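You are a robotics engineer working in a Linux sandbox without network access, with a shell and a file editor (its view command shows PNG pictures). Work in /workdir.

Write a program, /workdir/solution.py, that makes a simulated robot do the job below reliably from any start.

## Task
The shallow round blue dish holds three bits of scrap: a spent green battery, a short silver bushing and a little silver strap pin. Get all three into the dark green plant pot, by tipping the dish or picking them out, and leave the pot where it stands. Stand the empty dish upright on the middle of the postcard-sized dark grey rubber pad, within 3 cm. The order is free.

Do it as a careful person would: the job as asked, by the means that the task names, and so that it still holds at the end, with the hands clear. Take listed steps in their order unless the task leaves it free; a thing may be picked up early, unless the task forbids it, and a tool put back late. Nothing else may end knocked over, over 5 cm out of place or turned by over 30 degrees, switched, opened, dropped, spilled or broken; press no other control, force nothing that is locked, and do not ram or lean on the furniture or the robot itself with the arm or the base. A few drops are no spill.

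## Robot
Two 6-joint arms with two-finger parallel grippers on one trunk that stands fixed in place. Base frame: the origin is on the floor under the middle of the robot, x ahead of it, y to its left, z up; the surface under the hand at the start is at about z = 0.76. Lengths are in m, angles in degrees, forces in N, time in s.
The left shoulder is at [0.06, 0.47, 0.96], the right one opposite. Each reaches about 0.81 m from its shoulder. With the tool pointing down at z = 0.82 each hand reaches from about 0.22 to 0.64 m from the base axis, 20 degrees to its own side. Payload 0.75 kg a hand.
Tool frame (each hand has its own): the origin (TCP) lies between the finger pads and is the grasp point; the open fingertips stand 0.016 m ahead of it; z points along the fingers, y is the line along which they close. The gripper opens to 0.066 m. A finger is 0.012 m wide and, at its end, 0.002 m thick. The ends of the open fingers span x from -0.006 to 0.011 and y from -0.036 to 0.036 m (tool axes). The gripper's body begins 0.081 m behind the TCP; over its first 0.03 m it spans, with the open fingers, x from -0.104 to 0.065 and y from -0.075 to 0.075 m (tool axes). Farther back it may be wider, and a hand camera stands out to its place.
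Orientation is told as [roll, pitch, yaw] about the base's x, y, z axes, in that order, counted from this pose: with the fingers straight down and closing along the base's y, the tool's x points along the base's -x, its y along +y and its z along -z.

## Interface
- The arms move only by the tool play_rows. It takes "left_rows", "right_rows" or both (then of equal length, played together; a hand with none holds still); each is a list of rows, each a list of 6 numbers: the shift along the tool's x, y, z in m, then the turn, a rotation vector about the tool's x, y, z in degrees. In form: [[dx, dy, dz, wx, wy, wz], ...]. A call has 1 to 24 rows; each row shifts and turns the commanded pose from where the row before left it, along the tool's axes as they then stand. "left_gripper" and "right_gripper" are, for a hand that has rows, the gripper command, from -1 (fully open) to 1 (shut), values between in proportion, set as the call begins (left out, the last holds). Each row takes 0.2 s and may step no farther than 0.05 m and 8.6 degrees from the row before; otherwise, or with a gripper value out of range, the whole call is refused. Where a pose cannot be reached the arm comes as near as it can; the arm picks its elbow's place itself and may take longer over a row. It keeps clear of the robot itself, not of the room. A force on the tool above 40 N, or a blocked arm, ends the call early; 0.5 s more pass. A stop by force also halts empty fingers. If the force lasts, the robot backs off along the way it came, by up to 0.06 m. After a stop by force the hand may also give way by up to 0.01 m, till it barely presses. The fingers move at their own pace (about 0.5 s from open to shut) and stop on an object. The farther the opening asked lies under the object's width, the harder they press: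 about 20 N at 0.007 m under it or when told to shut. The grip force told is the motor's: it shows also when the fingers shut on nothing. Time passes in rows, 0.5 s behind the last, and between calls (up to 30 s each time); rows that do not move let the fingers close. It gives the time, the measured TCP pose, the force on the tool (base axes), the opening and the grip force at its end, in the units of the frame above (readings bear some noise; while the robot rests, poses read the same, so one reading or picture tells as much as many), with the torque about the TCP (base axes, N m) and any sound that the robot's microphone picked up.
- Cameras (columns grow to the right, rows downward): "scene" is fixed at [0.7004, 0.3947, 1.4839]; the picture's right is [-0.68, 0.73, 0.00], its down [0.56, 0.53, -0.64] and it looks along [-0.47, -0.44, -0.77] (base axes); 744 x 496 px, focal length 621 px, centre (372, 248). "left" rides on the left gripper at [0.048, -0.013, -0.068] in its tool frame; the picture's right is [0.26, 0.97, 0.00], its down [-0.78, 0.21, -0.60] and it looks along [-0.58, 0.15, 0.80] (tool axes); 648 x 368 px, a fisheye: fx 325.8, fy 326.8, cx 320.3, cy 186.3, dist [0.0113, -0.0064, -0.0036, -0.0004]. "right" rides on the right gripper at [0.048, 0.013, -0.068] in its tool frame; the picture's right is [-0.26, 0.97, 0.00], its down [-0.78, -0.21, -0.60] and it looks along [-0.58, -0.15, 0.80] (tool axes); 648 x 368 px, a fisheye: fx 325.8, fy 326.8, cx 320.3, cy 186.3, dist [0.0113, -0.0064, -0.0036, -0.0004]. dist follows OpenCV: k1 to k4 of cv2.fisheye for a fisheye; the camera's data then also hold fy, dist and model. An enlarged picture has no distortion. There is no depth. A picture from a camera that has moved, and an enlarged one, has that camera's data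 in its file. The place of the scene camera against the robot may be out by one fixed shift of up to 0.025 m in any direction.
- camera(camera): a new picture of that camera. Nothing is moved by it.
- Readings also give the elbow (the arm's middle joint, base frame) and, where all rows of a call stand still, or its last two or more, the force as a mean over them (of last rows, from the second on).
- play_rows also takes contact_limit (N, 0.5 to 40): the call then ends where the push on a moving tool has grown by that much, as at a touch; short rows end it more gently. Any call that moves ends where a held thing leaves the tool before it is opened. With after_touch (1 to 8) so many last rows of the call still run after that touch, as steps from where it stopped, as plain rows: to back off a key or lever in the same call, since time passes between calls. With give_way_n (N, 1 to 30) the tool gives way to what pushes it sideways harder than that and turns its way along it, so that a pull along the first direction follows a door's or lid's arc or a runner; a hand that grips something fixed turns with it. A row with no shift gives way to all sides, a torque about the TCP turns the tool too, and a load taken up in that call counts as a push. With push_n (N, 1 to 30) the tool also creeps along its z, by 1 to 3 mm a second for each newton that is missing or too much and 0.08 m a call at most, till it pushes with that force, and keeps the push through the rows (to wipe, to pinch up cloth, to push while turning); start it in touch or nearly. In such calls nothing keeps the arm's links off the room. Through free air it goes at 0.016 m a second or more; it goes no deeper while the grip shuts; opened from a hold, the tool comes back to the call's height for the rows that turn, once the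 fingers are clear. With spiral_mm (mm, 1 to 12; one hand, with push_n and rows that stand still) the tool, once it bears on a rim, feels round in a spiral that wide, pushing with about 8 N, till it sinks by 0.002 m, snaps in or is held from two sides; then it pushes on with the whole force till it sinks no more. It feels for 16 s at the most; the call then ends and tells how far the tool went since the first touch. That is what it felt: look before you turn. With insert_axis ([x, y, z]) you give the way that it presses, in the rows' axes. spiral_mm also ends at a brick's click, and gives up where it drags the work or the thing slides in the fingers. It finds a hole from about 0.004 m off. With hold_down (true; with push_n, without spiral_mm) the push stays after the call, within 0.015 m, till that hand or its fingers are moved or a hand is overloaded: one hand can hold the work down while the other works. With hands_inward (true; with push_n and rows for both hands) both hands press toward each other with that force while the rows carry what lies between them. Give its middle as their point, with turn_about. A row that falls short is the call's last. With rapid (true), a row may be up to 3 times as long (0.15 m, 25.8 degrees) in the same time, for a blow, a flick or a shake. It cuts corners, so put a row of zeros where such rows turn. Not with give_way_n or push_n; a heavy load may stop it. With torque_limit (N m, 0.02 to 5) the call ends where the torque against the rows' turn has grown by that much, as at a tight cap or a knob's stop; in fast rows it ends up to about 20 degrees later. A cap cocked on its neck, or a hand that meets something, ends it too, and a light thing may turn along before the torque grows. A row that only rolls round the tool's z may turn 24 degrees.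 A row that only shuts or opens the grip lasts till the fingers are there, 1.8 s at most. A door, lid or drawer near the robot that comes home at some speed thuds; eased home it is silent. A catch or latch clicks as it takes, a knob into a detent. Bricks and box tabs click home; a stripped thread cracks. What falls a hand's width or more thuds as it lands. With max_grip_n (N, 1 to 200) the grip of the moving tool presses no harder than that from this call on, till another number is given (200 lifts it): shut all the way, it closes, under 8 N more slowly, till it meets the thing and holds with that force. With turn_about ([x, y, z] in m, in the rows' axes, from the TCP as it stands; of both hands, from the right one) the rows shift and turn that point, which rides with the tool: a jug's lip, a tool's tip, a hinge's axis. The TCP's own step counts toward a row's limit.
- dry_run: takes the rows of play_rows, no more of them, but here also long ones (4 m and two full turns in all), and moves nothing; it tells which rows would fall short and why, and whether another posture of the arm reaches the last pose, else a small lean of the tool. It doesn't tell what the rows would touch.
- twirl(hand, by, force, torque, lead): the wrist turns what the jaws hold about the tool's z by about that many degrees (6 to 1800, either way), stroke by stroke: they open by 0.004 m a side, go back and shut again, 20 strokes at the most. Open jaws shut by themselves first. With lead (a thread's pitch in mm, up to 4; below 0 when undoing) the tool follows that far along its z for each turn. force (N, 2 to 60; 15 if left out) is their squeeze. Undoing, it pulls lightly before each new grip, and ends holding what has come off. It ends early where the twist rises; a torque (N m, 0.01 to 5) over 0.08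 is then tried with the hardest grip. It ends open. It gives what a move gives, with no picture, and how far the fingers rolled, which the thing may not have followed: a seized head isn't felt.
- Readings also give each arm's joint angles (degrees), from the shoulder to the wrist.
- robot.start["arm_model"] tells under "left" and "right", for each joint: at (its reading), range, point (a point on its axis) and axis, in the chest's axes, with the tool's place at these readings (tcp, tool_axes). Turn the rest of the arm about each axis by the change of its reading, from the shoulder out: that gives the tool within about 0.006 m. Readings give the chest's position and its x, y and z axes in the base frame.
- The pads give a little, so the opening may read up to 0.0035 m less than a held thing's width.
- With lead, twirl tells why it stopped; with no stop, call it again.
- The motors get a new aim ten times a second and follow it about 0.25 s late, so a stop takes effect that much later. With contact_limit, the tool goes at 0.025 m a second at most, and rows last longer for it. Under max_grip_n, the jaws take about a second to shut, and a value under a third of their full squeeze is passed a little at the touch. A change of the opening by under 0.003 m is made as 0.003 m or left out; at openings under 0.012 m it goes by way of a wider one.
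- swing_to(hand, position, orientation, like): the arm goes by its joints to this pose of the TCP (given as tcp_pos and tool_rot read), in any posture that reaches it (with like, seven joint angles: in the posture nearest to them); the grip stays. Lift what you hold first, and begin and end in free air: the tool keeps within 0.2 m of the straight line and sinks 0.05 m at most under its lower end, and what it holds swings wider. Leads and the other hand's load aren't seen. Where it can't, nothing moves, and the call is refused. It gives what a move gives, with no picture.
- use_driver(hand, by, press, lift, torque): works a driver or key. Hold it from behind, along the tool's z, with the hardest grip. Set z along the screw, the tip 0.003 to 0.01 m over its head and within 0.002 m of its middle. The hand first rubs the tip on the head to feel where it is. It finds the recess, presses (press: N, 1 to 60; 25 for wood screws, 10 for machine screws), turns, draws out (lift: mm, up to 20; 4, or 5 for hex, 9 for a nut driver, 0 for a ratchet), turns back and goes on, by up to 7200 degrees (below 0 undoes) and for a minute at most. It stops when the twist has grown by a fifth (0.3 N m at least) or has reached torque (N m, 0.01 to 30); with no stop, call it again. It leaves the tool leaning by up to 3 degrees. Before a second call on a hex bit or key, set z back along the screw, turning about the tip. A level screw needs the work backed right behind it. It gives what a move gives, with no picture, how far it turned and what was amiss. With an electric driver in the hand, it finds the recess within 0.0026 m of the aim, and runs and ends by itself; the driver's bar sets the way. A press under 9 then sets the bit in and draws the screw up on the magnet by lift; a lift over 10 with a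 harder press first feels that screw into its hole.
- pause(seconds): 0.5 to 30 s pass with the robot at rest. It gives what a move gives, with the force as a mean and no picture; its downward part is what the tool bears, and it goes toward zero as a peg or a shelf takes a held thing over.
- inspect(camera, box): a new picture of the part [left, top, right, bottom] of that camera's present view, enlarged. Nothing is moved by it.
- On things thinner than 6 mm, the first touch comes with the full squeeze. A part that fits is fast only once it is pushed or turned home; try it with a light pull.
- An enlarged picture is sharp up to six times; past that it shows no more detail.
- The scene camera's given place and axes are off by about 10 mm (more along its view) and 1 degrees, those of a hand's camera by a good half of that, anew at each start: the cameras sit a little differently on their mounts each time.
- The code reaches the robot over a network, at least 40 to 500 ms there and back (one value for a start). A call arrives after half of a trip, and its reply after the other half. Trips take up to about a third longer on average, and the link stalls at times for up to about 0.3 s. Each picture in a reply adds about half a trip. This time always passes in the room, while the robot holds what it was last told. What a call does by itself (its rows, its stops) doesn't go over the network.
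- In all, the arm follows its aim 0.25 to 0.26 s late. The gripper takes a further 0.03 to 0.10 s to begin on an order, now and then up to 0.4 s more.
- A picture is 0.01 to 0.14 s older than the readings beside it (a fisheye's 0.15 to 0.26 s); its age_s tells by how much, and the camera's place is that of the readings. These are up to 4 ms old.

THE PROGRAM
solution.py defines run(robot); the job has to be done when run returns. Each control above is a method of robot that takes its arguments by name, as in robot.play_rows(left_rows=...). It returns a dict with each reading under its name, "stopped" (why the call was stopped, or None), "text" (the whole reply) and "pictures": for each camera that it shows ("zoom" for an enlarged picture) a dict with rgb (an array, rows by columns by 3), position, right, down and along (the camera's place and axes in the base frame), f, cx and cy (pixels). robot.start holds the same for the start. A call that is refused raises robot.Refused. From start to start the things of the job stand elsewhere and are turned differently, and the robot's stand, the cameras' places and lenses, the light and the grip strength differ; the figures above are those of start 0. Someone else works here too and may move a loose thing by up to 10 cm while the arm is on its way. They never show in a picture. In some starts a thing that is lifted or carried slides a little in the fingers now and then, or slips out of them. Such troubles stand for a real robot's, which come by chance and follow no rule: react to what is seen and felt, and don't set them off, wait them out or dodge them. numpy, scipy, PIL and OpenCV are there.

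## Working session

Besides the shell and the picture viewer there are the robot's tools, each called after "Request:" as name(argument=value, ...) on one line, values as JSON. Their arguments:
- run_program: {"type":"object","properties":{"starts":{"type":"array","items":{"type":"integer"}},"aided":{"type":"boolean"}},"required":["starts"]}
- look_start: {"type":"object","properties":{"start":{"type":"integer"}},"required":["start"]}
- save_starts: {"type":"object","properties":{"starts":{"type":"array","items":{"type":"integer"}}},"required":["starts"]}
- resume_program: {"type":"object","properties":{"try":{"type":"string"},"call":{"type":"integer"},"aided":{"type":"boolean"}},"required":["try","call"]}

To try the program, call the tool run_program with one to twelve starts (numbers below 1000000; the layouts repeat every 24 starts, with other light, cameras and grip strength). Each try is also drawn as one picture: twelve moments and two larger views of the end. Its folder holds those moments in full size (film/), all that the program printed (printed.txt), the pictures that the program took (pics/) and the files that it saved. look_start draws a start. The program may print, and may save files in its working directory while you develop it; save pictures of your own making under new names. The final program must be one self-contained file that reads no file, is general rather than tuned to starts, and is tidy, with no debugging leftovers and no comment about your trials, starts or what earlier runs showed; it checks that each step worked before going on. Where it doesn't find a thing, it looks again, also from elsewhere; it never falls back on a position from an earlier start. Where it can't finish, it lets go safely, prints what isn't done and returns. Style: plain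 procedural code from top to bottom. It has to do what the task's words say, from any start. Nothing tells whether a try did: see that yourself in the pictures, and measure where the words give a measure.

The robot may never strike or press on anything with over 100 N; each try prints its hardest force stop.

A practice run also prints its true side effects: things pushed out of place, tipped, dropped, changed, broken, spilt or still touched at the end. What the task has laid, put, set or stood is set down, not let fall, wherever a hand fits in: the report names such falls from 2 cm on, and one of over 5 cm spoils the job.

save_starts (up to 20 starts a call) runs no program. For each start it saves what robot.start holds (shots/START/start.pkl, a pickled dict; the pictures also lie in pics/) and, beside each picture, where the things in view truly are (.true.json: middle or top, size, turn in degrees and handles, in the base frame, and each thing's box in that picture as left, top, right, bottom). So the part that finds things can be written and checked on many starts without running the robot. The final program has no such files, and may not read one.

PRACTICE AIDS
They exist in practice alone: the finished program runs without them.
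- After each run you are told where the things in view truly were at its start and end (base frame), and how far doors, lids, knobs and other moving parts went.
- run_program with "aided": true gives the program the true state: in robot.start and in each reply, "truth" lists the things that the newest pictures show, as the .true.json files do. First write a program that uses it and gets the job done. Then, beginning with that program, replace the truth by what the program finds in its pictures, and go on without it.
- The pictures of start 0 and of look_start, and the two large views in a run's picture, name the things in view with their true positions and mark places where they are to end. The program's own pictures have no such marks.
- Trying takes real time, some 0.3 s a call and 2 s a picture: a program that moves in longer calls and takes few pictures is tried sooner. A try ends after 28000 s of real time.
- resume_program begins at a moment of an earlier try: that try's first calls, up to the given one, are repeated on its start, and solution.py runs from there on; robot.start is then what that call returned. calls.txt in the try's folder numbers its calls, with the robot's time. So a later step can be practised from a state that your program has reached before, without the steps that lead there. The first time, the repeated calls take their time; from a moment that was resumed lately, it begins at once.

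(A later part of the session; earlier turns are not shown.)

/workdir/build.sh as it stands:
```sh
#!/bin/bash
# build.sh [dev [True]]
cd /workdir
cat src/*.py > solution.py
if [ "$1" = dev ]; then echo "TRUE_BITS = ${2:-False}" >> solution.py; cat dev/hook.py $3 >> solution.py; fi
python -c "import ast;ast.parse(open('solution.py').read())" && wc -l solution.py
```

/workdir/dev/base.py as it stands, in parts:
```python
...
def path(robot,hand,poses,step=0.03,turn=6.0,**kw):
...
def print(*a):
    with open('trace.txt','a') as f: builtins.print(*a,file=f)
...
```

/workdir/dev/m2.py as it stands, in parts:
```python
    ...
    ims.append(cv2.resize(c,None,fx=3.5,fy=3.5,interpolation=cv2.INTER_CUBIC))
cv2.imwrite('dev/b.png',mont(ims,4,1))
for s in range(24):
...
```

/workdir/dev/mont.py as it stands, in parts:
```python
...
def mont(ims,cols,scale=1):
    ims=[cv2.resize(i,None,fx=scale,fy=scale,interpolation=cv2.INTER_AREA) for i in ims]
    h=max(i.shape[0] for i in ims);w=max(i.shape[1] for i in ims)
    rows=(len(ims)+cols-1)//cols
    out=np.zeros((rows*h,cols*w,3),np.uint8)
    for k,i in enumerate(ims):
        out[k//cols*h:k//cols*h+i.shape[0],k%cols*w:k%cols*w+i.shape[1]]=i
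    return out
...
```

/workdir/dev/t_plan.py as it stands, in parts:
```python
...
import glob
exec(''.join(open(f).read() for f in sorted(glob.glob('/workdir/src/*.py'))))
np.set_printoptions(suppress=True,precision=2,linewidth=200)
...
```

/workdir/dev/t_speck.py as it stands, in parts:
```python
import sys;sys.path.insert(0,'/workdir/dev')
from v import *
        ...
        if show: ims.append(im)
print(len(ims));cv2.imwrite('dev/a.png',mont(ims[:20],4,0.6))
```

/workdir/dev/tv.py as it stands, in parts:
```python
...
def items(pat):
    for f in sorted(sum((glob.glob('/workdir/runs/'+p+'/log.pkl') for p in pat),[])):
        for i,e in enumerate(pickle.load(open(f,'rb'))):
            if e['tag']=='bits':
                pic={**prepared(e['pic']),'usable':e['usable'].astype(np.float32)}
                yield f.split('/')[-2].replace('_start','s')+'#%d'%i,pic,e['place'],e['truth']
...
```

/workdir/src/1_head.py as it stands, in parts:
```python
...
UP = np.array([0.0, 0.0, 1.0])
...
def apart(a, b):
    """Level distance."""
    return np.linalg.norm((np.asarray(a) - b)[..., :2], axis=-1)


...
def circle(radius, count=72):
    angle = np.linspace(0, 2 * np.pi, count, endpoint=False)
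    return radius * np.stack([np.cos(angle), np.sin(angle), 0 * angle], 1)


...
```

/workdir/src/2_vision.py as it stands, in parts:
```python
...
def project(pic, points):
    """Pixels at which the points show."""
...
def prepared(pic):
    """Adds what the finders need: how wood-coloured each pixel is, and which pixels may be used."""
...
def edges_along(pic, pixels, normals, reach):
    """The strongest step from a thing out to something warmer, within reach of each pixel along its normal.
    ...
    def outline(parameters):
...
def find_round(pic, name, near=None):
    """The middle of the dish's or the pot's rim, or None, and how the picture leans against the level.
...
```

Request:
run_program(starts=[40,41,42,43,44,45,46,47,48,49,50,51])

```text
start 40: the program ran to its end; ended at 232 s after 115 calls; force stops 0; side effects: none; picture: runs/018_start40/film.png
truly, at the start (base frame, m): aa battery middle [0.462, 0.13, 0.774], turned -90.0 degrees; plant pot middle [0.437, -0.068, 0.803], turned -109.0 degrees; tuner bushing middle [0.434, 0.114, 0.775], turned -90.0 degrees; strap pin middle [0.434, 0.146, 0.772], turned -90.0 degrees; pick dish middle [0.45, 0.13, 0.772], turned -90.0 degrees; parts pad middle [0.309, 0.012, 0.761], turned -91.0 degrees; sanding block middle [0.57, -0.08, 0.773], turned -20.0 degrees; cross screwdriver middle [0.55, -0.31, 0.775], turned -82.0 degrees; flat screwdriver middle [0.605, -0.31, 0.775], turned -86.0 degrees; rosewood blank middle [0.67, 0.05, 0.763], turned -87.0 degrees
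truly, at the end (base frame, m): aa battery middle [0.427, -0.07, 0.771], turned -74.0 degrees; plant pot middle [0.437, -0.068, 0.803], turned -109.0 degrees; tuner bushing middle [0.417, -0.078, 0.769], turned -6.0 degrees; pick dish middle [0.305, 0.015, 0.774], turned -109.0 degrees; parts pad middle [0.309, 0.012, 0.761], turned -91.0 degrees; cross screwdriver middle [0.55, -0.31, 0.775], turned -82.0 degrees; buffing cloth middle [0.603, 0.328, 0.763], its own corners [[0.496, 0.425, 0.763], [0.504, 0.228, 0.763], [0.703, 0.235, 0.763], [0.695, 0.432, 0.763]], 100% lying open; flat screwdriver middle [0.605, -0.31, 0.775], turned -86.0 degrees

start 41: the program ran to its end; ended at 248 s after 123 calls; force stops 0; side effects: none; picture: runs/018_start41/film.png
truly, at the start (base frame, m): aa battery middle [0.462, 0.03, 0.774], turned -90.0 degrees; plant pot middle [0.45, -0.08, 0.803], turned -1.0 degrees; tuner bushing middle [0.434, 0.014, 0.775], turned -90.0 degrees; strap pin middle [0.434, 0.046, 0.772], turned -90.0 degrees; pick dish middle [0.45, 0.03, 0.772], turned -90.0 degrees; parts pad middle [0.292, -0.139, 0.761], turned 133.0 degrees; buffing cloth middle [0.603, 0.228, 0.763], its own corners [[0.496, 0.325, 0.763], [0.504, 0.128, 0.763], [0.703, 0.135, 0.763], [0.695, 0.332, 0.763]], 100% lying open; sanding block middle [0.57, -0.18, 0.773], turned -20.0 degrees
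truly, at the end (base frame, m): plant pot middle [0.451, -0.082, 0.803], turned -2.0 degrees; pick dish middle [0.283, -0.139, 0.774], turned -49.0 degrees; parts pad middle [0.292, -0.139, 0.761], turned 133.0 degrees; cross screwdriver middle [0.55, -0.41, 0.775], turned -82.0 degrees; flat screwdriver middle [0.605, -0.41, 0.775], turned -86.0 degrees
truly, parts that move: amp tone knob turns from 0 (shut) to 300 (open) degrees: 150 at the start, 150 to 150 on the way, 150 at the end; amp volume knob turns from 0 (shut) to 300 (open) degrees: 0 at the start, 0 to 0 on the way, 0 at the end

start 42: the program ran to its end; ended at 284 s after 121 calls; force stops 0; side effects: none; picture: runs/018_start42/film.png
truly, at the start (base frame, m): aa battery middle [0.512, 0.18, 0.774], turned -90.0 degrees; plant pot middle [0.456, -0.062, 0.803], turned 80.0 degrees; tuner bushing middle [0.484, 0.164, 0.775], turned -90.0 degrees; strap pin middle [0.484, 0.196, 0.772], turned -90.0 degrees; pick dish middle [0.5, 0.18, 0.772], turned -90.0 degrees; parts pad middle [0.317, 0.023, 0.761], turned 22.0 degrees; sanding block middle [0.62, -0.03, 0.773], turned -20.0 degrees
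truly, at the end (base frame, m): aa battery middle [0.457, -0.072, 0.771], turned -66.0 degrees; plant pot middle [0.458, -0.067, 0.803], turned 81.0 degrees; pick dish middle [0.319, 0.017, 0.774], turned -118.0 degrees; parts pad middle [0.317, 0.023, 0.761], turned 22.0 degrees

start 43: the program ran to its end; ended at 263 s after 126 calls; force stops 0; side effects: none; picture: runs/018_start43/film.png
truly, at the start (base frame, m): aa battery middle [0.462, 0.03, 0.774], turned -90.0 degrees; plant pot middle [0.466, -0.152, 0.803], turned -3.0 degrees; tuner bushing middle [0.434, 0.014, 0.775], turned -90.0 degrees; strap pin middle [0.434, 0.046, 0.772], turned -90.0 degrees; pick dish middle [0.45, 0.03, 0.772], turned -90.0 degrees; parts pad middle [0.311, -0.13, 0.761], turned 118.0 degrees; sanding block middle [0.57, -0.18, 0.773], turned -20.0 degrees; cross screwdriver middle [0.55, -0.41, 0.775], turned -82.0 degrees; flat screwdriver middle [0.605, -0.41, 0.775], turned -86.0 degrees; rosewood blank middle [0.67, -0.05, 0.763], turned -87.0 degrees; brass control plate middle [0.71, -0.25, 0.761], turned -70.0 degrees
truly, at the end (base frame, m): aa battery middle [0.487, -0.16, 0.789], turned -130.0 degrees; plant pot middle [0.465, -0.167, 0.803], turned -4.0 degrees; tuner bushing middle [0.466, -0.165, 0.772], turned -122.0 degrees; pick dish middle [0.307, -0.129, 0.774], turned -111.0 degrees; parts pad middle [0.311, -0.13, 0.761], turned 118.0 degrees; cross screwdriver middle [0.55, -0.41, 0.775], turned -82.0 degrees; flat screwdriver middle [0.605, -0.41, 0.775], turned -86.0 degrees

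start 44: the program ran to its end; ended at 335 s after 154 calls; force stops 0; side effects: none; picture: runs/018_start44/film.png
truly, at the start (base frame, m): aa battery middle [0.512, 0.18, 0.774], turned -90.0 degrees; plant pot middle [0.486, -0.049, 0.803], turned 32.0 degrees; tuner bushing middle [0.484, 0.164, 0.775], turned -90.0 degrees; strap pin middle [0.484, 0.196, 0.772], turned -90.0 degrees; pick dish middle [0.5, 0.18, 0.772], turned -90.0 degrees; parts pad middle [0.297, 0.001, 0.761], turned 120.0 degrees; buffing cloth middle [0.653, 0.378, 0.763], its own corners [[0.546, 0.475, 0.763], [0.554, 0.278, 0.763], [0.753, 0.285, 0.763], [0.745, 0.482, 0.763]], 100% lying open; sanding block middle [0.62, -0.03, 0.773], turned -20.0 degrees
truly, at the end (base frame, m): aa battery middle [0.481, -0.052, 0.771], turned -66.0 degrees; plant pot middle [0.486, -0.049, 0.803], turned 32.0 degrees; tuner bushing middle [0.487, -0.025, 0.769], turned 76.0 degrees; pick dish middle [0.296, -0.001, 0.774], turned -120.0 degrees; parts pad middle [0.297, 0.001, 0.761], turned 120.0 degrees

start 45: the program ran to its end; ended at 229 s after 116 calls; force stops 0; side effects: none; picture: runs/018_start45/film.png
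truly, at the start (base frame, m): aa battery middle [0.462, 0.03, 0.774], turned -90.0 degrees; plant pot middle [0.4, -0.089, 0.803], turned -137.0 degrees; tuner bushing middle [0.434, 0.014, 0.775], turned -90.0 degrees; strap pin middle [0.434, 0.046, 0.772], turned -90.0 degrees; pick dish middle [0.45, 0.03, 0.772], turned -90.0 degrees; parts pad middle [0.286, 0.057, 0.761], turned 20.0 degrees; sanding block middle [0.57, -0.18, 0.773], turned -20.0 degrees; buffing cloth middle [0.603, 0.228, 0.763], its own corners [[0.496, 0.324, 0.763], [0.504, 0.128, 0.763], [0.703, 0.135, 0.763], [0.695, 0.332, 0.763]], 100% lying open; rosewood blank middle [0.67, -0.05, 0.763], turned -87.0 degrees; cross screwdriver middle [0.55, -0.41, 0.775], turned -82.0 degrees
truly, at the end (base frame, m): plant pot middle [0.399, -0.091, 0.803], turned -137.0 degrees; pick dish middle [0.286, 0.057, 0.774], turned -133.0 degrees; parts pad middle [0.286, 0.057, 0.761], turned 20.0 degrees; cross screwdriver middle [0.55, -0.41, 0.775], turned -82.0 degrees; flat screwdriver middle [0.605, -0.41, 0.775], turned -86.0 degrees

start 46: the program ran to its end; ended at 278 s after 118 calls; force stops 0; side effects: none; picture: runs/018_start46/film.png
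truly, at the start (base frame, m): aa battery middle [0.512, 0.18, 0.774], turned -90.0 degrees; plant pot middle [0.496, -0.108, 0.803], turned 6.0 degrees; tuner bushing middle [0.484, 0.164, 0.775], turned -90.0 degrees; strap pin middle [0.484, 0.196, 0.772], turned -90.0 degrees; pick dish middle [0.5, 0.18, 0.772], turned -90.0 degrees; parts pad middle [0.323, -0.008, 0.761], turned 170.0 degrees; sanding block middle [0.62, -0.03, 0.773], turned -20.0 degrees; cross screwdriver middle [0.6, -0.26, 0.775], turned -82.0 degrees; flat screwdriver middle [0.655, -0.26, 0.775], turned -86.0 degrees
truly, at the end (base frame, m): aa battery middle [0.491, -0.124, 0.771], turned -72.0 degrees; plant pot middle [0.5, -0.122, 0.803], turned 3.0 degrees; pick dish middle [0.323, -0.009, 0.774], turned -117.0 degrees; parts pad middle [0.323, -0.008, 0.761], turned 170.0 degrees; buffing cloth middle [0.653, 0.378, 0.763], its own corners [[0.546, 0.475, 0.763], [0.554, 0.278, 0.763], [0.753, 0.285, 0.763], [0.745, 0.482, 0.763]], 100% lying open
truly, parts that move: polisher switch turns from -24 (shut) to 24 (open) degrees: -24 at the start, -24 to -24 on the way, -24 at the end

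start 47: the program ran to its end; ended at 252 s after 123 calls; force stops 0; side effects: none; picture: runs/018_start47/film.png
truly, at the start (base frame, m): aa battery middle [0.462, 0.03, 0.774], turned -90.0 degrees; plant pot middle [0.436, -0.156, 0.803], turned -88.0 degrees; tuner bushing middle [0.434, 0.014, 0.775], turned -90.0 degrees; strap pin middle [0.434, 0.046, 0.772], turned -90.0 degrees; pick dish middle [0.45, 0.03, 0.772], turned -90.0 degrees; parts pad middle [0.306, -0.027, 0.761], turned 69.0 degrees; sanding block middle [0.57, -0.18, 0.773], turned -20.0 degrees; buffing cloth middle [0.603, 0.228, 0.763], its own corners [[0.496, 0.325, 0.763], [0.504, 0.128, 0.763], [0.703, 0.135, 0.763], [0.695, 0.332, 0.763]], 100% lying open; cross screwdriver middle [0.55, -0.41, 0.775], turned -82.0 degrees; rosewood blank middle [0.67, -0.05, 0.763], turned -87.0 degrees
truly, at the end (base frame, m): aa battery middle [0.446, -0.158, 0.789], turned 148.0 degrees; plant pot middle [0.435, -0.17, 0.803], turned -88.0 degrees; pick dish middle [0.304, -0.026, 0.774], turned -107.0 degrees; parts pad middle [0.306, -0.027, 0.761], turned 69.0 degrees; cross screwdriver middle [0.55, -0.41, 0.775], turned -82.0 degrees; flat screwdriver middle [0.605, -0.41, 0.775], turned -86.0 degrees

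start 48: the program ran to its end; ended at 248 s after 114 calls; force stops 0; side effects: none; picture: runs/018_start48/film.png
truly, at the start (base frame, m): aa battery middle [0.512, 0.18, 0.774], turned -90.0 degrees; plant pot middle [0.47, -0.097, 0.803], turned 5.0 degrees; tuner bushing middle [0.484, 0.164, 0.775], turned -90.0 degrees; strap pin middle [0.484, 0.196, 0.772], turned -90.0 degrees; pick dish middle [0.5, 0.18, 0.772], turned -90.0 degrees; parts pad middle [0.288, 0.084, 0.761], turned 107.0 degrees; sanding block middle [0.62, -0.03, 0.773], turned -20.0 degrees; cross screwdriver middle [0.6, -0.26, 0.775], turned -82.0 degrees; flat screwdriver middle [0.655, -0.26, 0.775], turned -86.0 degrees
truly, at the end (base frame, m): aa battery middle [0.472, -0.099, 0.771], turned -98.0 degrees; plant pot middle [0.471, -0.101, 0.803], turned 4.0 degrees; tuner bushing middle [0.453, -0.117, 0.772], turned -63.0 degrees; strap pin middle [0.46, -0.103, 0.769], turned 108.0 degrees; pick dish middle [0.287, 0.094, 0.774], turned -148.0 degrees; parts pad middle [0.288, 0.084, 0.761], turned 108.0 degrees

start 49: the program ran to its end; ended at 238 s after 115 calls; force stops 0; side effects: none; picture: runs/018_start49/film.png
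truly, at the start (base frame, m): aa battery middle [0.512, 0.18, 0.774], turned -90.0 degrees; plant pot middle [0.498, -0.026, 0.803], turned -157.0 degrees; tuner bushing middle [0.484, 0.164, 0.775], turned -90.0 degrees; strap pin middle [0.484, 0.196, 0.772], turned -90.0 degrees; pick dish middle [0.5, 0.18, 0.772], turned -90.0 degrees; parts pad middle [0.299, 0.034, 0.761], turned 120.0 degrees; sanding block middle [0.62, -0.03, 0.773], turned -20.0 degrees
truly, at the end (base frame, m): aa battery middle [0.494, -0.027, 0.771], turned -83.0 degrees; plant pot middle [0.498, -0.027, 0.803], turned -157.0 degrees; pick dish middle [0.297, 0.032, 0.774], turned -150.0 degrees; parts pad middle [0.299, 0.034, 0.761], turned 120.0 degrees

start 50: the program ran to its end; ended at 208 s after 111 calls; force stops 0; side effects: none; picture: runs/018_start50/film.png
truly, at the start (base frame, m): aa battery middle [0.462, 0.08, 0.774], turned -90.0 degrees; plant pot middle [0.446, -0.064, 0.803], turned -106.0 degrees; tuner bushing middle [0.434, 0.064, 0.775], turned -90.0 degrees; strap pin middle [0.434, 0.096, 0.772], turned -90.0 degrees; pick dish middle [0.45, 0.08, 0.772], turned -90.0 degrees; parts pad middle [0.29, 0.067, 0.761], turned -139.0 degrees; sanding block middle [0.57, -0.13, 0.773], turned -20.0 degrees
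truly, at the end (base frame, m): aa battery middle [0.444, -0.061, 0.771], turned -81.0 degrees; plant pot middle [0.446, -0.065, 0.803], turned -106.0 degrees; pick dish middle [0.29, 0.069, 0.774], turned -136.0 degrees; parts pad middle [0.29, 0.067, 0.761], turned -139.0 degrees; guitar pick middle [0.531, 0.508, 0.761], turned 60.0 degrees; cross screwdriver middle [0.55, -0.36, 0.775], turned -82.0 degrees; flat screwdriver middle [0.605, -0.36, 0.775], turned -86.0 degrees; buffing cloth middle [0.603, 0.278, 0.763], its own corners [[0.496, 0.374, 0.763], [0.504, 0.178, 0.763], [0.703, 0.185, 0.763], [0.695, 0.382, 0.763]], 100% lying open

start 51: the program ran to its end; ended at 324 s after 138 calls; force stops 0; side effects: none; picture: runs/018_start51/film.png
truly, at the start (base frame, m): aa battery middle [0.512, 0.18, 0.774], turned -90.0 degrees; plant pot middle [0.405, -0.093, 0.803], turned 51.0 degrees; tuner bushing middle [0.484, 0.164, 0.775], turned -90.0 degrees; strap pin middle [0.484, 0.196, 0.772], turned -90.0 degrees; pick dish middle [0.5, 0.18, 0.772], turned -90.0 degrees; parts pad middle [0.316, 0.192, 0.761], turned 178.0 degrees; sanding block middle [0.62, -0.03, 0.773], turned -20.0 degrees; cross screwdriver middle [0.6, -0.26, 0.775], turned -82.0 degrees; buffing cloth middle [0.653, 0.378, 0.763], its own corners [[0.546, 0.474, 0.763], [0.554, 0.278, 0.763], [0.753, 0.285, 0.763], [0.745, 0.482, 0.763]], 100% lying open; flat screwdriver middle [0.655, -0.26, 0.775], turned -86.0 degrees
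truly, at the end (base frame, m): plant pot middle [0.405, -0.098, 0.803], turned 51.0 degrees; pick dish middle [0.316, 0.199, 0.774], turned -131.0 degrees; parts pad middle [0.316, 0.192, 0.761], turned 178.0 degrees
truly, parts that move: amp tone knob turns from 0 (shut) to 300 (open) degrees: 150 at the start, 150 to 150 on the way, 150 at the end; amp volume knob turns from 0 (shut) to 300 (open) degrees: 0 at the start, 0 to 0 on the way, 0 at the end; amp gain knob turns from 0 (shut) to 300 (open) degrees: 90 at the start, 90 to 90 on the way, 90 at the end; tuner button slides from 0 (shut) to 2 (open) mm: -0 at the start, -0 to -0 on the way, -0 at the end
```

```bash
cd /workdir && ls runs/018_start40 runs/018_start40/pics | head -70 | tr '\n' ' '; echo; cat runs/018_start40/pics/$(ls runs/018_start40/pics | grep left.json | tail -1); echo; head -c 600 runs/018_start40/calls.txt; cat runs/018_start*/printed.txt | head; cat dev/mont.py
```

```text
runs/018_start40: calls.txt film film.png pics printed.txt solution.py  runs/018_start40/pics: 000_left.json 000_left.png 000_right.json 000_right.png 000_scene.json 000_scene.png 007_scene.json 007_scene.png 012_left.json 012_left.png 013_scene.json 013_scene.png 018_left.json 018_left.png 020_left.json 020_left.png 022_left.json 022_left.png 029_left.json 029_left.png 032_left.json 032_left.png 035_left.json 035_left.png 039_left.json 039_left.png 045_left.json 045_left.png 046_scene.json 046_scene.png 054_left.json 054_left.png 057_left.json 057_left.png 063_left.json 063_left.png 066_left.json 066_left.png 070_left.json 070_left.png 073_left.json 073_left.png 079_left.json 079_left.png 080_scene.json 080_scene.png 086_left.json 086_left.png 088_left.json 088_left.png 097_left.json 097_left.png 099_left.json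 099_left.png 102_left.json 102_left.png 106_left.json 106_left.png 111_left.json 111_left.png 112_scene.json 
{"position": [0.3746, 0.1877, 0.87], "right": [-0.5182, 0.7035, -0.4864], "down": [0.5717, 0.7079, 0.4148], "along": [0.6361, -0.0631, -0.769], "f": 325.8, "cx": 320.3, "cy": 186.3, "fy": 326.8, "dist": [0.0113, -0.0064, -0.0036, -0.0004], "model": "fisheye", "age_s": 0.223}
1 1.3 s swing_to
2 2.3 s swing_to
3 6.6 s play_rows
4 11.9 s play_rows
5 12.0 s camera
6 16.7 s play_rows
7 22.3 s play_rows
8 23.8 s play_rows
9 24.0 s camera
10 24.5 s camera
11 27.7 s play_rows
12 31.6 s play_rows
13 32.8 s play_rows
14 33.0 s camera
15 34.5 s play_rows
16 34.6 s camera
17 36.0 s play_rows
18 36.2 s camera
19 38.3 s play_rows
20 39.7 s play_rows
21 43.5 s play_rows
22 46.8 s play_rows
23 46.9 s camera
24 48.9 s play_rows
25 49.1 s camera
26 50.9 s play_rows
27 52.8 s play_rows
28 52.9 s camera
29 54.8 s play_rows
30 56.7 s play_rows
31 56.8 s camera
32 60.3 s play_rows
33 6import pickle,sys,numpy as np,cv2
def mont(ims,cols,scale=1):
    ims=[cv2.resize(i,None,fx=scale,fy=scale,interpolation=cv2.INTER_AREA) for i in ims]
    h=max(i.shape[0] for i in ims);w=max(i.shape[1] for i in ims)
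    rows=(len(ims)+cols-1)//cols
    out=np.zeros((rows*h,cols*w,3),np.uint8)
    for k,i in enumerate(ims):
        out[k//cols*h:k//cols*h+i.shape[0],k%cols*w:k%cols*w+i.shape[1]]=i
    return out
if __name__=='__main__':
    for n,rng in enumerate([range(0,12),range(12,24),range(24,36)]):
        ims=[]
        for s in rng:
            d=pickle.load(open(f'shots/{s}/start.pkl','rb'))
            im=d['pictures']['scene']['rgb'][...,::-1].copy()
            cv2.putText(im,str(s),(10,40),0,1.4,(0,255,255),3)
            ims.append(im)
        cv2.imwrite(f'dev/m{n}.png',mont(ims,3,0.8))
```

```bash
cd /workdir && cat > dev/chk.py <<'E'
# chk.py runs... : last look into the pot, and last scene picture
import sys,glob,json,os;sys.path.insert(0,'/workdir/dev')
from mont import mont
exec(''.join(open(f).read() for f in sorted(glob.glob('/workdir/src/*.py'))))
A,B=[],[]
for d in sys.argv[1:]:
    fs=sorted(glob.glob(d+'/pics/*.json'),key=lambda f:int(os.path.basename(f).split('_')[0]))
    def load(f):
        p={k:(np.array(v) if k in('position','right','down','along') else v) for k,v in json.load(open(f)).items()}
        p['rgb']=cv2.imread(f[:-5]+'.png')[...,::-1];return p
    sc=load([f for f in fs if 'scene' in f][-1]);pot=find_round(prepared(sc),'pot')[0];dish=find_round(prepared(sc),'dish')[0]
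    hs=[load(f) for f in fs if 'scene' not in f and not os.path.basename(f).startswith('000')]
    rel=[]
    for a,b in zip(hs,hs[1:]):
        if np.linalg.norm(a['position']-b['position'])<0.008 and apart(b['position'],pot)<0.09 and b['position'][2]>0.9: rel.append(b)
    p=rel[-1];rim=find_round({**prepared(p),'tip':p['position']},'pot',pot)[0];rim=pot if rim is None else rim
    u=project(p,rim-0.075*UP).round().astype(int)
    im=cv2.getRectSubPix(np.ascontiguousarray(p['rgb'][...,::-1]),(170,170),(float(u[0]),float(u[1])))
    im=(255*(im/255.)**0.55).astype(np.uint8);im=cv2.resize(im,None,fx=2,fy=2,interpolation=cv2.INTER_CUBIC)
    n=d.split('start')[-1];cv2.putText(im,'%s (%d drops)'%(n,len(rel)),(5,22),0,0.7,(0,255,255),2);A.append(im)
    u=project(sc,np.array([0.4,0.04,0.76]));im=cv2.getRectSubPix(np.ascontiguousarray(sc['rgb'][...,::-1]),(440,340),(float(u[0]),float(u[1])));cv2.putText(im,n,(5,22),0,0.7,(0,255,255),2);B.append(im)
cv2.imwrite('dev/a.png',mont(A,4));cv2.imwrite('dev/b.png',mont(B,4,0.9))
E
python dev/chk.py runs/018_start*
```

```text
(no output)
```

View /workdir/dev/a.png

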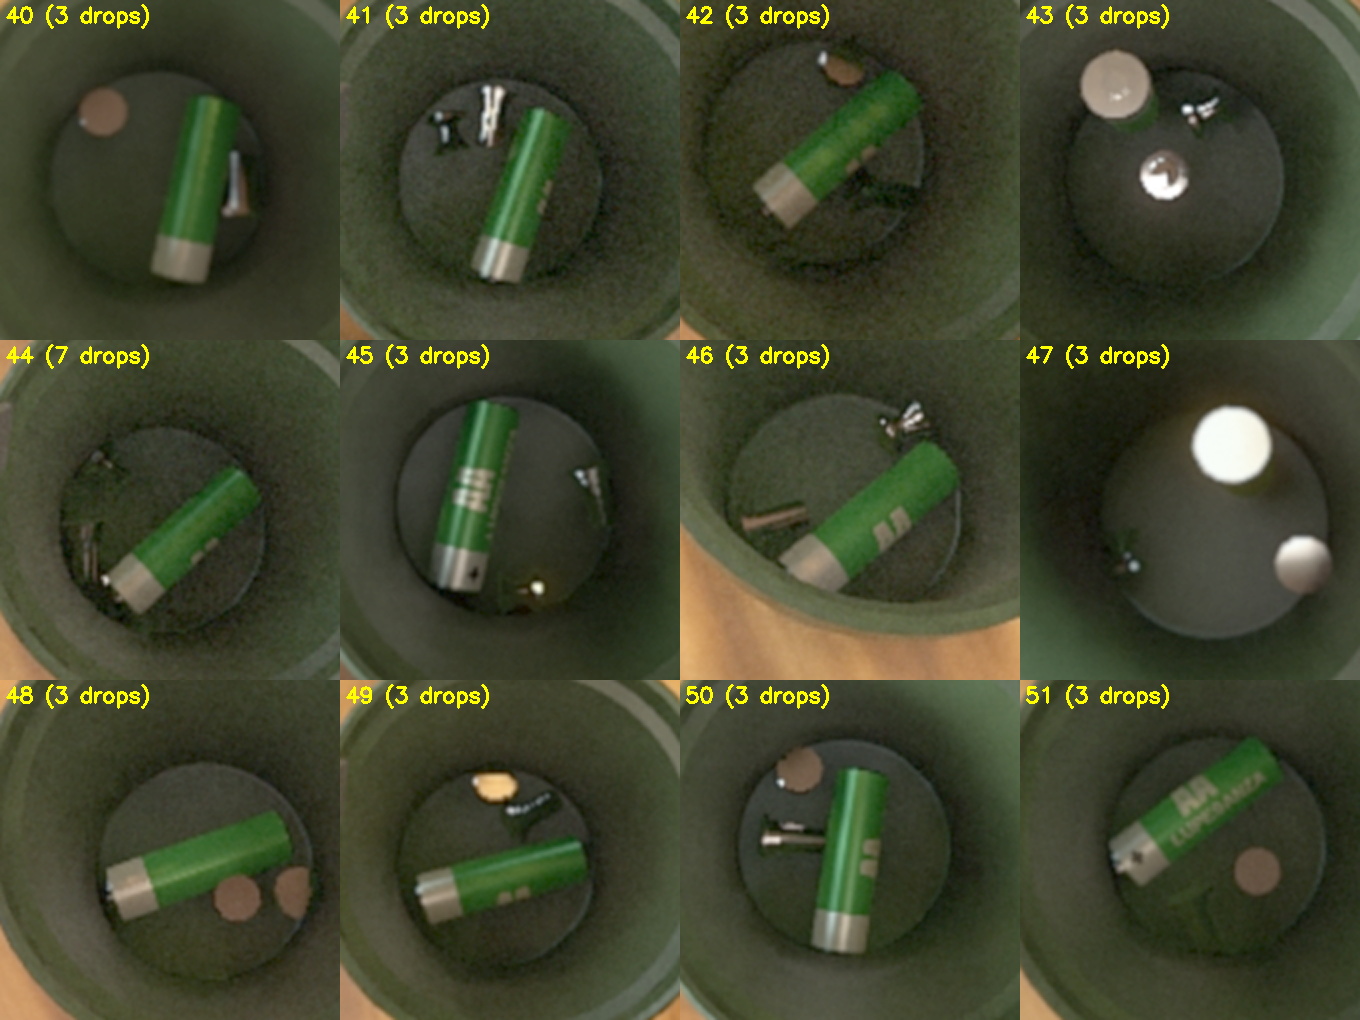

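View /workdir/dev/b.png

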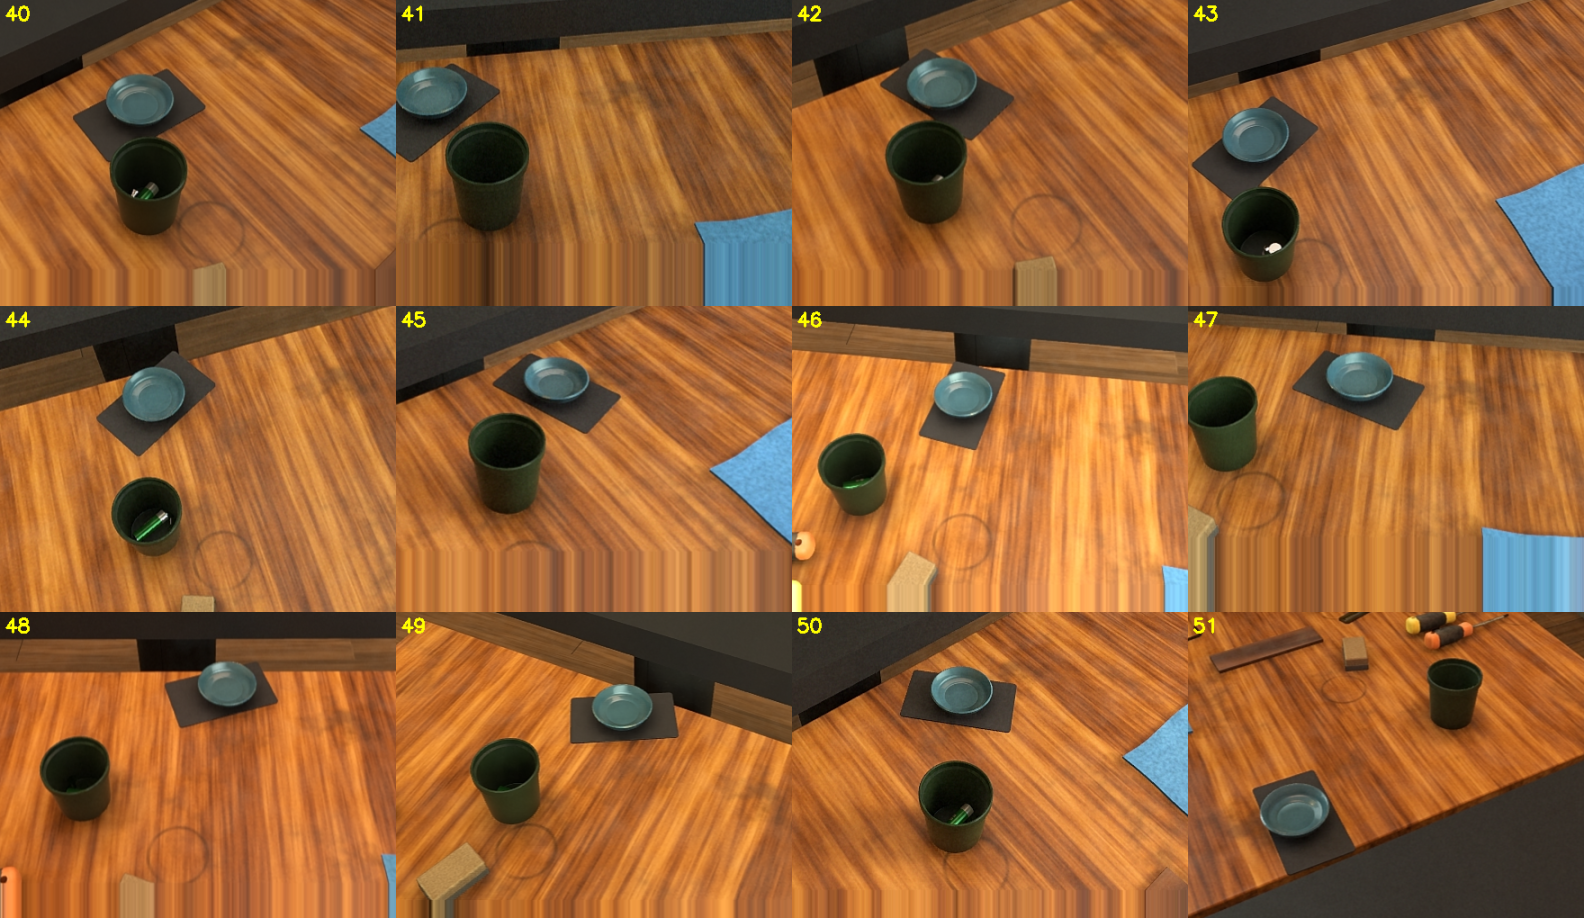

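```bash
cd /workdir && cat > dev/pics.py <<'E'
import sys,glob,os,cv2;sys.path.insert(0,'/workdir/dev')
from mont import mont
d=sys.argv[1];fs=[f for f in sorted(glob.glob(d+'/pics/*.png'),key=lambda f:int(os.path.basename(f).split('_')[0])) if 'scene' not in f and '/000' not in f]
ims=[]
for f in fs:
    im=cv2.imread(f)[:,90:560].copy();cv2.putText(im,os.path.basename(f)[:-4],(5,35),0,1.2,(0,255,255),3);ims.append(im)
cv2.imwrite(sys.argv[2],mont(ims,8,0.42))
E
python dev/pics.py runs/018_start44 dev/a.png; python dev/pics.py runs/018_start51 dev/b.png
```

```text
(no output)
```

View /workdir/dev/a.png

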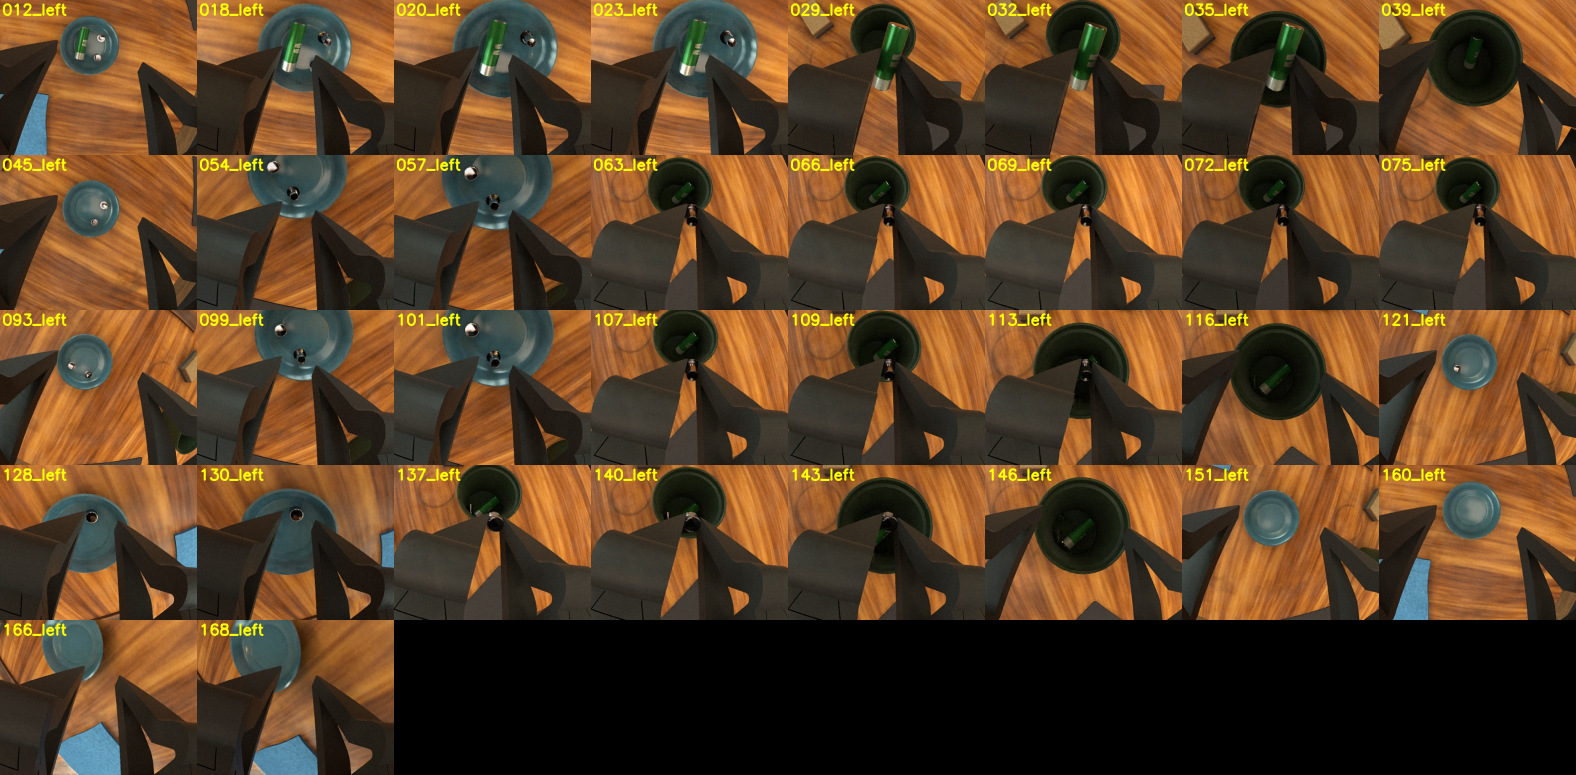

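View /workdir/dev/b.png

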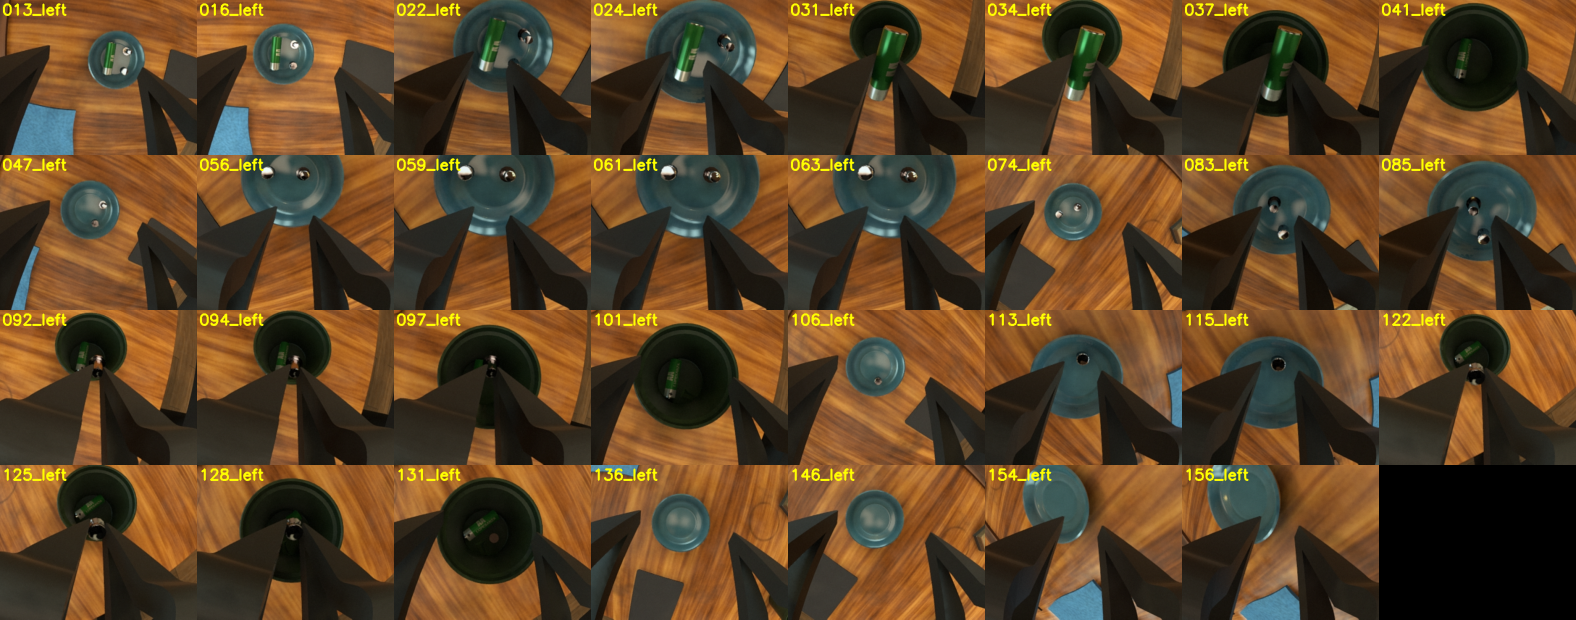

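```bash
cd /workdir && cp solution.py solution_v018.py && ./build.sh dev False
```

```text
1243 solution.py
```

Request:
run_program(starts=[44], aided=true)

```text
start 44: the program ran to its end; ended at 352 s after 157 calls; force stops 0; side effects: none; picture: runs/019_start44/film.png
truly, at the start (base frame, m): aa battery middle [0.512, 0.18, 0.774], turned -90.0 degrees; plant pot middle [0.486, -0.049, 0.803], turned 32.0 degrees; tuner bushing middle [0.484, 0.164, 0.775], turned -90.0 degrees; strap pin middle [0.484, 0.196, 0.772], turned -90.0 degrees; pick dish middle [0.5, 0.18, 0.772], turned -90.0 degrees; parts pad middle [0.297, 0.001, 0.761], turned 120.0 degrees; buffing cloth middle [0.653, 0.378, 0.763], its own corners [[0.546, 0.475, 0.763], [0.554, 0.278, 0.763], [0.753, 0.285, 0.763], [0.745, 0.482, 0.763]], 100% lying open; sanding block middle [0.62, -0.03, 0.773], turned -20.0 degrees
truly, at the end (base frame, m): aa battery middle [0.491, -0.071, 0.789], turned -63.0 degrees; plant pot middle [0.486, -0.049, 0.803], turned 32.0 degrees; tuner bushing middle [0.493, -0.029, 0.769], turned 157.0 degrees; strap pin middle [0.472, -0.06, 0.77], turned 161.0 degrees; pick dish middle [0.296, 0.0, 0.774], turned -130.0 degrees; parts pad middle [0.297, 0.001, 0.761], turned 120.0 degrees
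```

```bash
cd /workdir && grep -E "see#|mount|drop_in|put_back|plan_release" runs/019_start44/trace.txt | sed -E 's/ +/ /g' | cut -c1-150 | head -70
```

```text
 0.0 mount [-0.2 -1.6 -6.2] (1.0, 0.81)
 1.3 mount [0.3 0.4 2.1] (1.0, 0.92)
 11.4 see#0 scene dish [0.4955 0.1879 0.7835] lean [-0. 0.] (1.0, 1.0) vs true [-5. 8. -1.]
 11.4 see#0 scene pot [ 0.4817 -0.0405 0.845 ] lean [ 0. -0.] (1.0, 0.97) vs true [-4. 8. 0.]
 11.4 plan_release -> (0.78, 0.01, 35)
 11.4 plan_release -> (0.57, 0.01, 25)
 24.1 mount [-0. 0. -0.1] (1.0, 1.0)
 24.1 see#1 hand dish [0.4979 0.18 0.7858] lean [-0.2 0.1] (0.97, 1.0) vs true [-2. 0. 2.]
 24.1 see#2 scene dish [0.4955 0.1879 0.7835] lean [-0. 0.] (1.0, 0.98) vs true [-5. 8. -1.]
 24.1 see#2 scene pot [ 0.4817 -0.0405 0.845 ] lean [ 0. -0.] (1.0, 0.97) vs true [-4. 9. 0.]
 33.7 see#4 hand dish [0.4994 0.1844 0.7838] lean [-0.9 1.3] (0.72, 1.0) vs true [-1. 4. -0.]
 36.2 see#5 hand dish [0.4994 0.1845 0.7841] lean [-1. 1.4] (0.62, 1.0) vs true [-1. 5. 0.]
 40.8 plan_release -> (0.66, 0.01, 35)
 48.4 see#6 hand pot [ 0.4873 -0.0415 0.8454] lean [-0.6 1. ] (0.63, 1.0) vs true [1. 8. 0.]
 51.1 see#7 hand pot [ 0.4876 -0.0417 0.8455] lean [-0.7 1. ] (0.62, 1.0) vs true [2. 7. 1.]
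 55.8 see#8 hand pot [ 0.4884 -0.0422 0.8458] lean [0. 1.1] (0.57, 1.0) vs true [2. 7. 1.]
 60.7 see#9 hand pot [ 0.4883 -0.0422 0.8456] lean [-0.2 1. ] (0.78, 1.0) vs true [2. 7. 1.]
 60.7 drop_in_pot -> True
 60.7 plan_release -> (0.55, 0.01, 35)
 60.7 plan_release -> (0.58, 0.01, 25)
 71.0 see#10 hand dish [0.4977 0.1817 0.7839] lean [-0.2 0.2] (1.0, 1.0) vs true [-2. 2. -0.]
 71.0 see#11 scene dish [0.4957 0.188 0.7835] lean [-0. 0.] (1.0, 0.99) vs true [-4. 8. -1.]
 71.0 see#11 scene pot [ 0.4817 -0.0405 0.845 ] lean [ 0. -0.] (1.0, 0.97) vs true [-4. 8. 0.]
 86.0 see#13 hand dish [0.4997 0.1837 0.7838] lean [-0.7 2.5] (0.63, 1.0) vs true [-0. 4. -0.]
 88.7 see#14 hand dish [0.4995 0.1838 0.7839] lean [-0.8 2.6] (0.62, 1.0) vs true [-1. 4. -0.]
 93.3 plan_release -> (0.8, 0.01, 35)
 107.2 see#15 hand pot None lean [0. 0.] (0.6, 0.36) vs true None
 107.2 see#16 scene dish [0.4957 0.188 0.7835] lean [-0. 0.] (1.0, 1.0) vs true [-4. 8. -1.]
 107.2 see#16 scene pot [ 0.4817 -0.0406 0.845 ] lean [ 0. -0.] (1.0, 0.97) vs true [-4. 8. 0.]
 107.2 plan_release -> (0.59, 0.01, 35)
 110.4 see#17 hand pot None lean [0. 0.] (0.59, 0.39) vs true None
 110.4 see#18 scene dish [0.4958 0.188 0.7835] lean [-0. 0.] (1.0, 1.0) vs true [-4. 8. -1.]
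 110.4 see#18 scene pot [ 0.4817 -0.0406 0.845 ] lean [ 0. -0.] (1.0, 0.97) vs true [-4. 8. 0.]
 110.4 plan_release -> (0.59, 0.01, 35)
 113.7 see#19 hand pot None lean [0. 0.] (0.57, 0.45) vs true None
 113.7 see#20 scene dish [0.4957 0.188 0.7835] lean [-0. 0.] (1.0, 1.0) vs true [-4. 8. -1.]
 113.7 see#20 scene pot [ 0.4817 -0.0406 0.845 ] lean [ 0. -0.] (1.0, 0.97) vs true [-4. 8. 0.]
 113.7 plan_release -> (0.6, 0.01, 35)
 117.0 see#21 hand pot None lean [0. 0.] (0.57, 0.57) vs true None
 117.0 see#22 scene dish [0.4957 0.188 0.7835] lean [-0. 0.] (1.0, 1.0) vs true [-4. 8. -1.]
 117.0 see#22 scene pot [ 0.4817 -0.0406 0.845 ] lean [ 0. -0.] (1.0, 0.97) vs true [-4. 8. 0.]
 117.0 plan_release -> (0.6, 0.01, 35)
 120.3 see#23 hand pot None lean [0. 0.] (0.57, 0.54) vs true None
 120.3 see#24 scene dish [0.4957 0.188 0.7835] lean [-0. 0.] (1.0, 1.0) vs true [-4. 8. -1.]
 120.3 see#24 scene pot [ 0.4817 -0.0405 0.845 ] lean [ 0. -0.] (1.0, 0.97) vs true [-4. 8. 0.]
 120.3 drop_in_pot -> False
 147.9 put_back -> None
 147.9 plan_release -> (0.8, 0.01, 35)
 147.9 plan_release -> (0.56, 0.01, 25)
 161.0 see#25 hand dish [0.4934 0.1897 0.7793] lean [-0. 0.1] (0.89, 1.0) vs true [-7. 10. -5.]
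 161.0 see#26 scene dish [0.4957 0.188 0.7835] lean [-0. 0.] (1.0, 0.97) vs true [-4. 8. -1.]
 161.0 see#26 scene pot [ 0.4817 -0.0406 0.845 ] lean [ 0. -0.] (1.0, 0.97) vs true [-4. 8. 0.]
 174.5 see#28 hand dish [0.4995 0.1836 0.7834] lean [-0.8 2.6] (0.57, 1.0) vs true [-1. 4. -1.]
 177.0 see#29 hand dish [0.4996 0.1838 0.784 ] lean [-0.7 2.7] (0.62, 1.0) vs true [-0. 4. -0.]
 181.6 plan_release -> (0.77, 0.01, 35)
 195.5 see#30 hand pot [ 0.4895 -0.0368 0.8404] lean [0.4 0.6] (0.42, 0.96) vs true [ 4. 12. -5.]
 198.3 see#31 hand pot [ 0.4901 -0.0374 0.8417] lean [0.8 1.4] (0.69, 1.0) vs true [ 4. 12. -3.]
 203.1 see#32 hand pot [ 0.4897 -0.038 0.8418] lean [-0. 0.6] (0.44, 1.0) vs true [ 4. 11. -3.]
 207.9 see#33 hand pot [ 0.4901 -0.0383 0.842 ] lean [0.8 1.3] (0.78, 1.0) vs true [ 4. 11. -3.]
 207.9 drop_in_pot -> True
 207.9 plan_release -> (0.54, 0.01, 35)
 207.9 plan_release -> (0.58, 0.01, 25)
 219.3 see#34 hand dish [0.4959 0.1899 0.7786] lean [0.1 0.4] (1.0, 1.0) vs true [-4. 10. -5.]
 219.3 see#35 scene dish [0.4958 0.188 0.7835] lean [-0. 0.] (1.0, 1.0) vs true [-4. 8. -1.]
 219.3 see#35 scene pot [ 0.4818 -0.0404 0.845 ] lean [ 0. -0.] (1.0, 0.97) vs true [-4. 9. 0.]
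 229.4 see#37 hand dish [0.4974 0.1847 0.7812] lean [0.6 1. ] (0.48, 1.0) vs true [-3. 5. -3.]
 232.1 see#38 hand dish [0.4972 0.1864 0.7812] lean [0.6 0.6] (0.44, 1.0) vs true [-3. 6. -3.]
 234.3 see#39 hand dish [0.498 0.1852 0.7812] lean [0.5 0.7] (0.45, 1.0) vs true [-2. 5. -3.]
 238.7 plan_release -> (0.62, 0.01, 35)
 247.4 see#40 hand pot [ 0.4892 -0.0367 0.8412] lean [0.9 0.7] (0.52, 0.98) vs true [ 3. 12. -4.]
```

```bash
cd /workdir && cat > dev/t_one.py <<'E'
import sys;sys.path.insert(0,'/workdir/dev')
from v import *
import v
run,idx=sys.argv[1].split(':');L=load(run);ims=[]
for i in map(int,idx.split(',')):
    e=L[i];pic={**prepared(e['pic']),'usable':e['usable'].astype(np.float32)};name=e['tag'].split()[1]
    fo=v.fit_outline
    def f(pic,outline,guess,spread,reach):
        r=fo(pic,outline,guess,spread,reach);print(i,np.round(guess,3),'->',r[0].round(3),round(r[1],2),round(r[2],2),'reach',round(reach))
        im=pic['rgb'][...,::-1].copy();w=np.clip(pic['warmth']*150+60,0,255).astype(np.uint8);im=(im*(0.6+0.4*pic['usable'][...,None])*1.3).clip(0,255).astype(np.uint8)
        pa,n=outline(np.array(guess,float));px=pa(np.array(guess,float));ed,fd=v.edges_along(pic,px,n,reach)
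        for u in px:cv2.circle(im,tuple(u.round().astype(int)),1,(255,255,0),-1)
        for u in ed[fd]:cv2.circle(im,tuple(u.round().astype(int)),1,(0,0,255),-1)
        for u in outline(r[0])[0](r[0]):cv2.circle(im,tuple(u.round().astype(int)),1,(0,255,0),-1)
        ims.append(im[:240,170:490]);return r
    v.fit_outline=f;v.find_round(pic,name,e['near']);v.fit_outline=fo
cv2.imwrite('dev/a.png',mont(ims,2,2))
E
python dev/t_one.py 019_start44:15,21
```

```text
15 [ 0.483 -0.036  0.845  0.     0.   ] -> [ 0.481 -0.037  0.855  0.003  0.006] 0.61 0.52 reach 25
15 [ 0.484 -0.047  0.845  0.     0.   ] -> [ 0.478 -0.037  0.863  0.003  0.002] 0.6 0.36 reach 24
21 [ 0.483 -0.036  0.845  0.     0.   ] -> [ 0.478 -0.037  0.862  0.001  0.001] 0.57 0.54 reach 25
21 [ 0.484 -0.047  0.845  0.     0.   ] -> [ 0.479 -0.038  0.861  0.007  0.002] 0.57 0.57 reach 25
```

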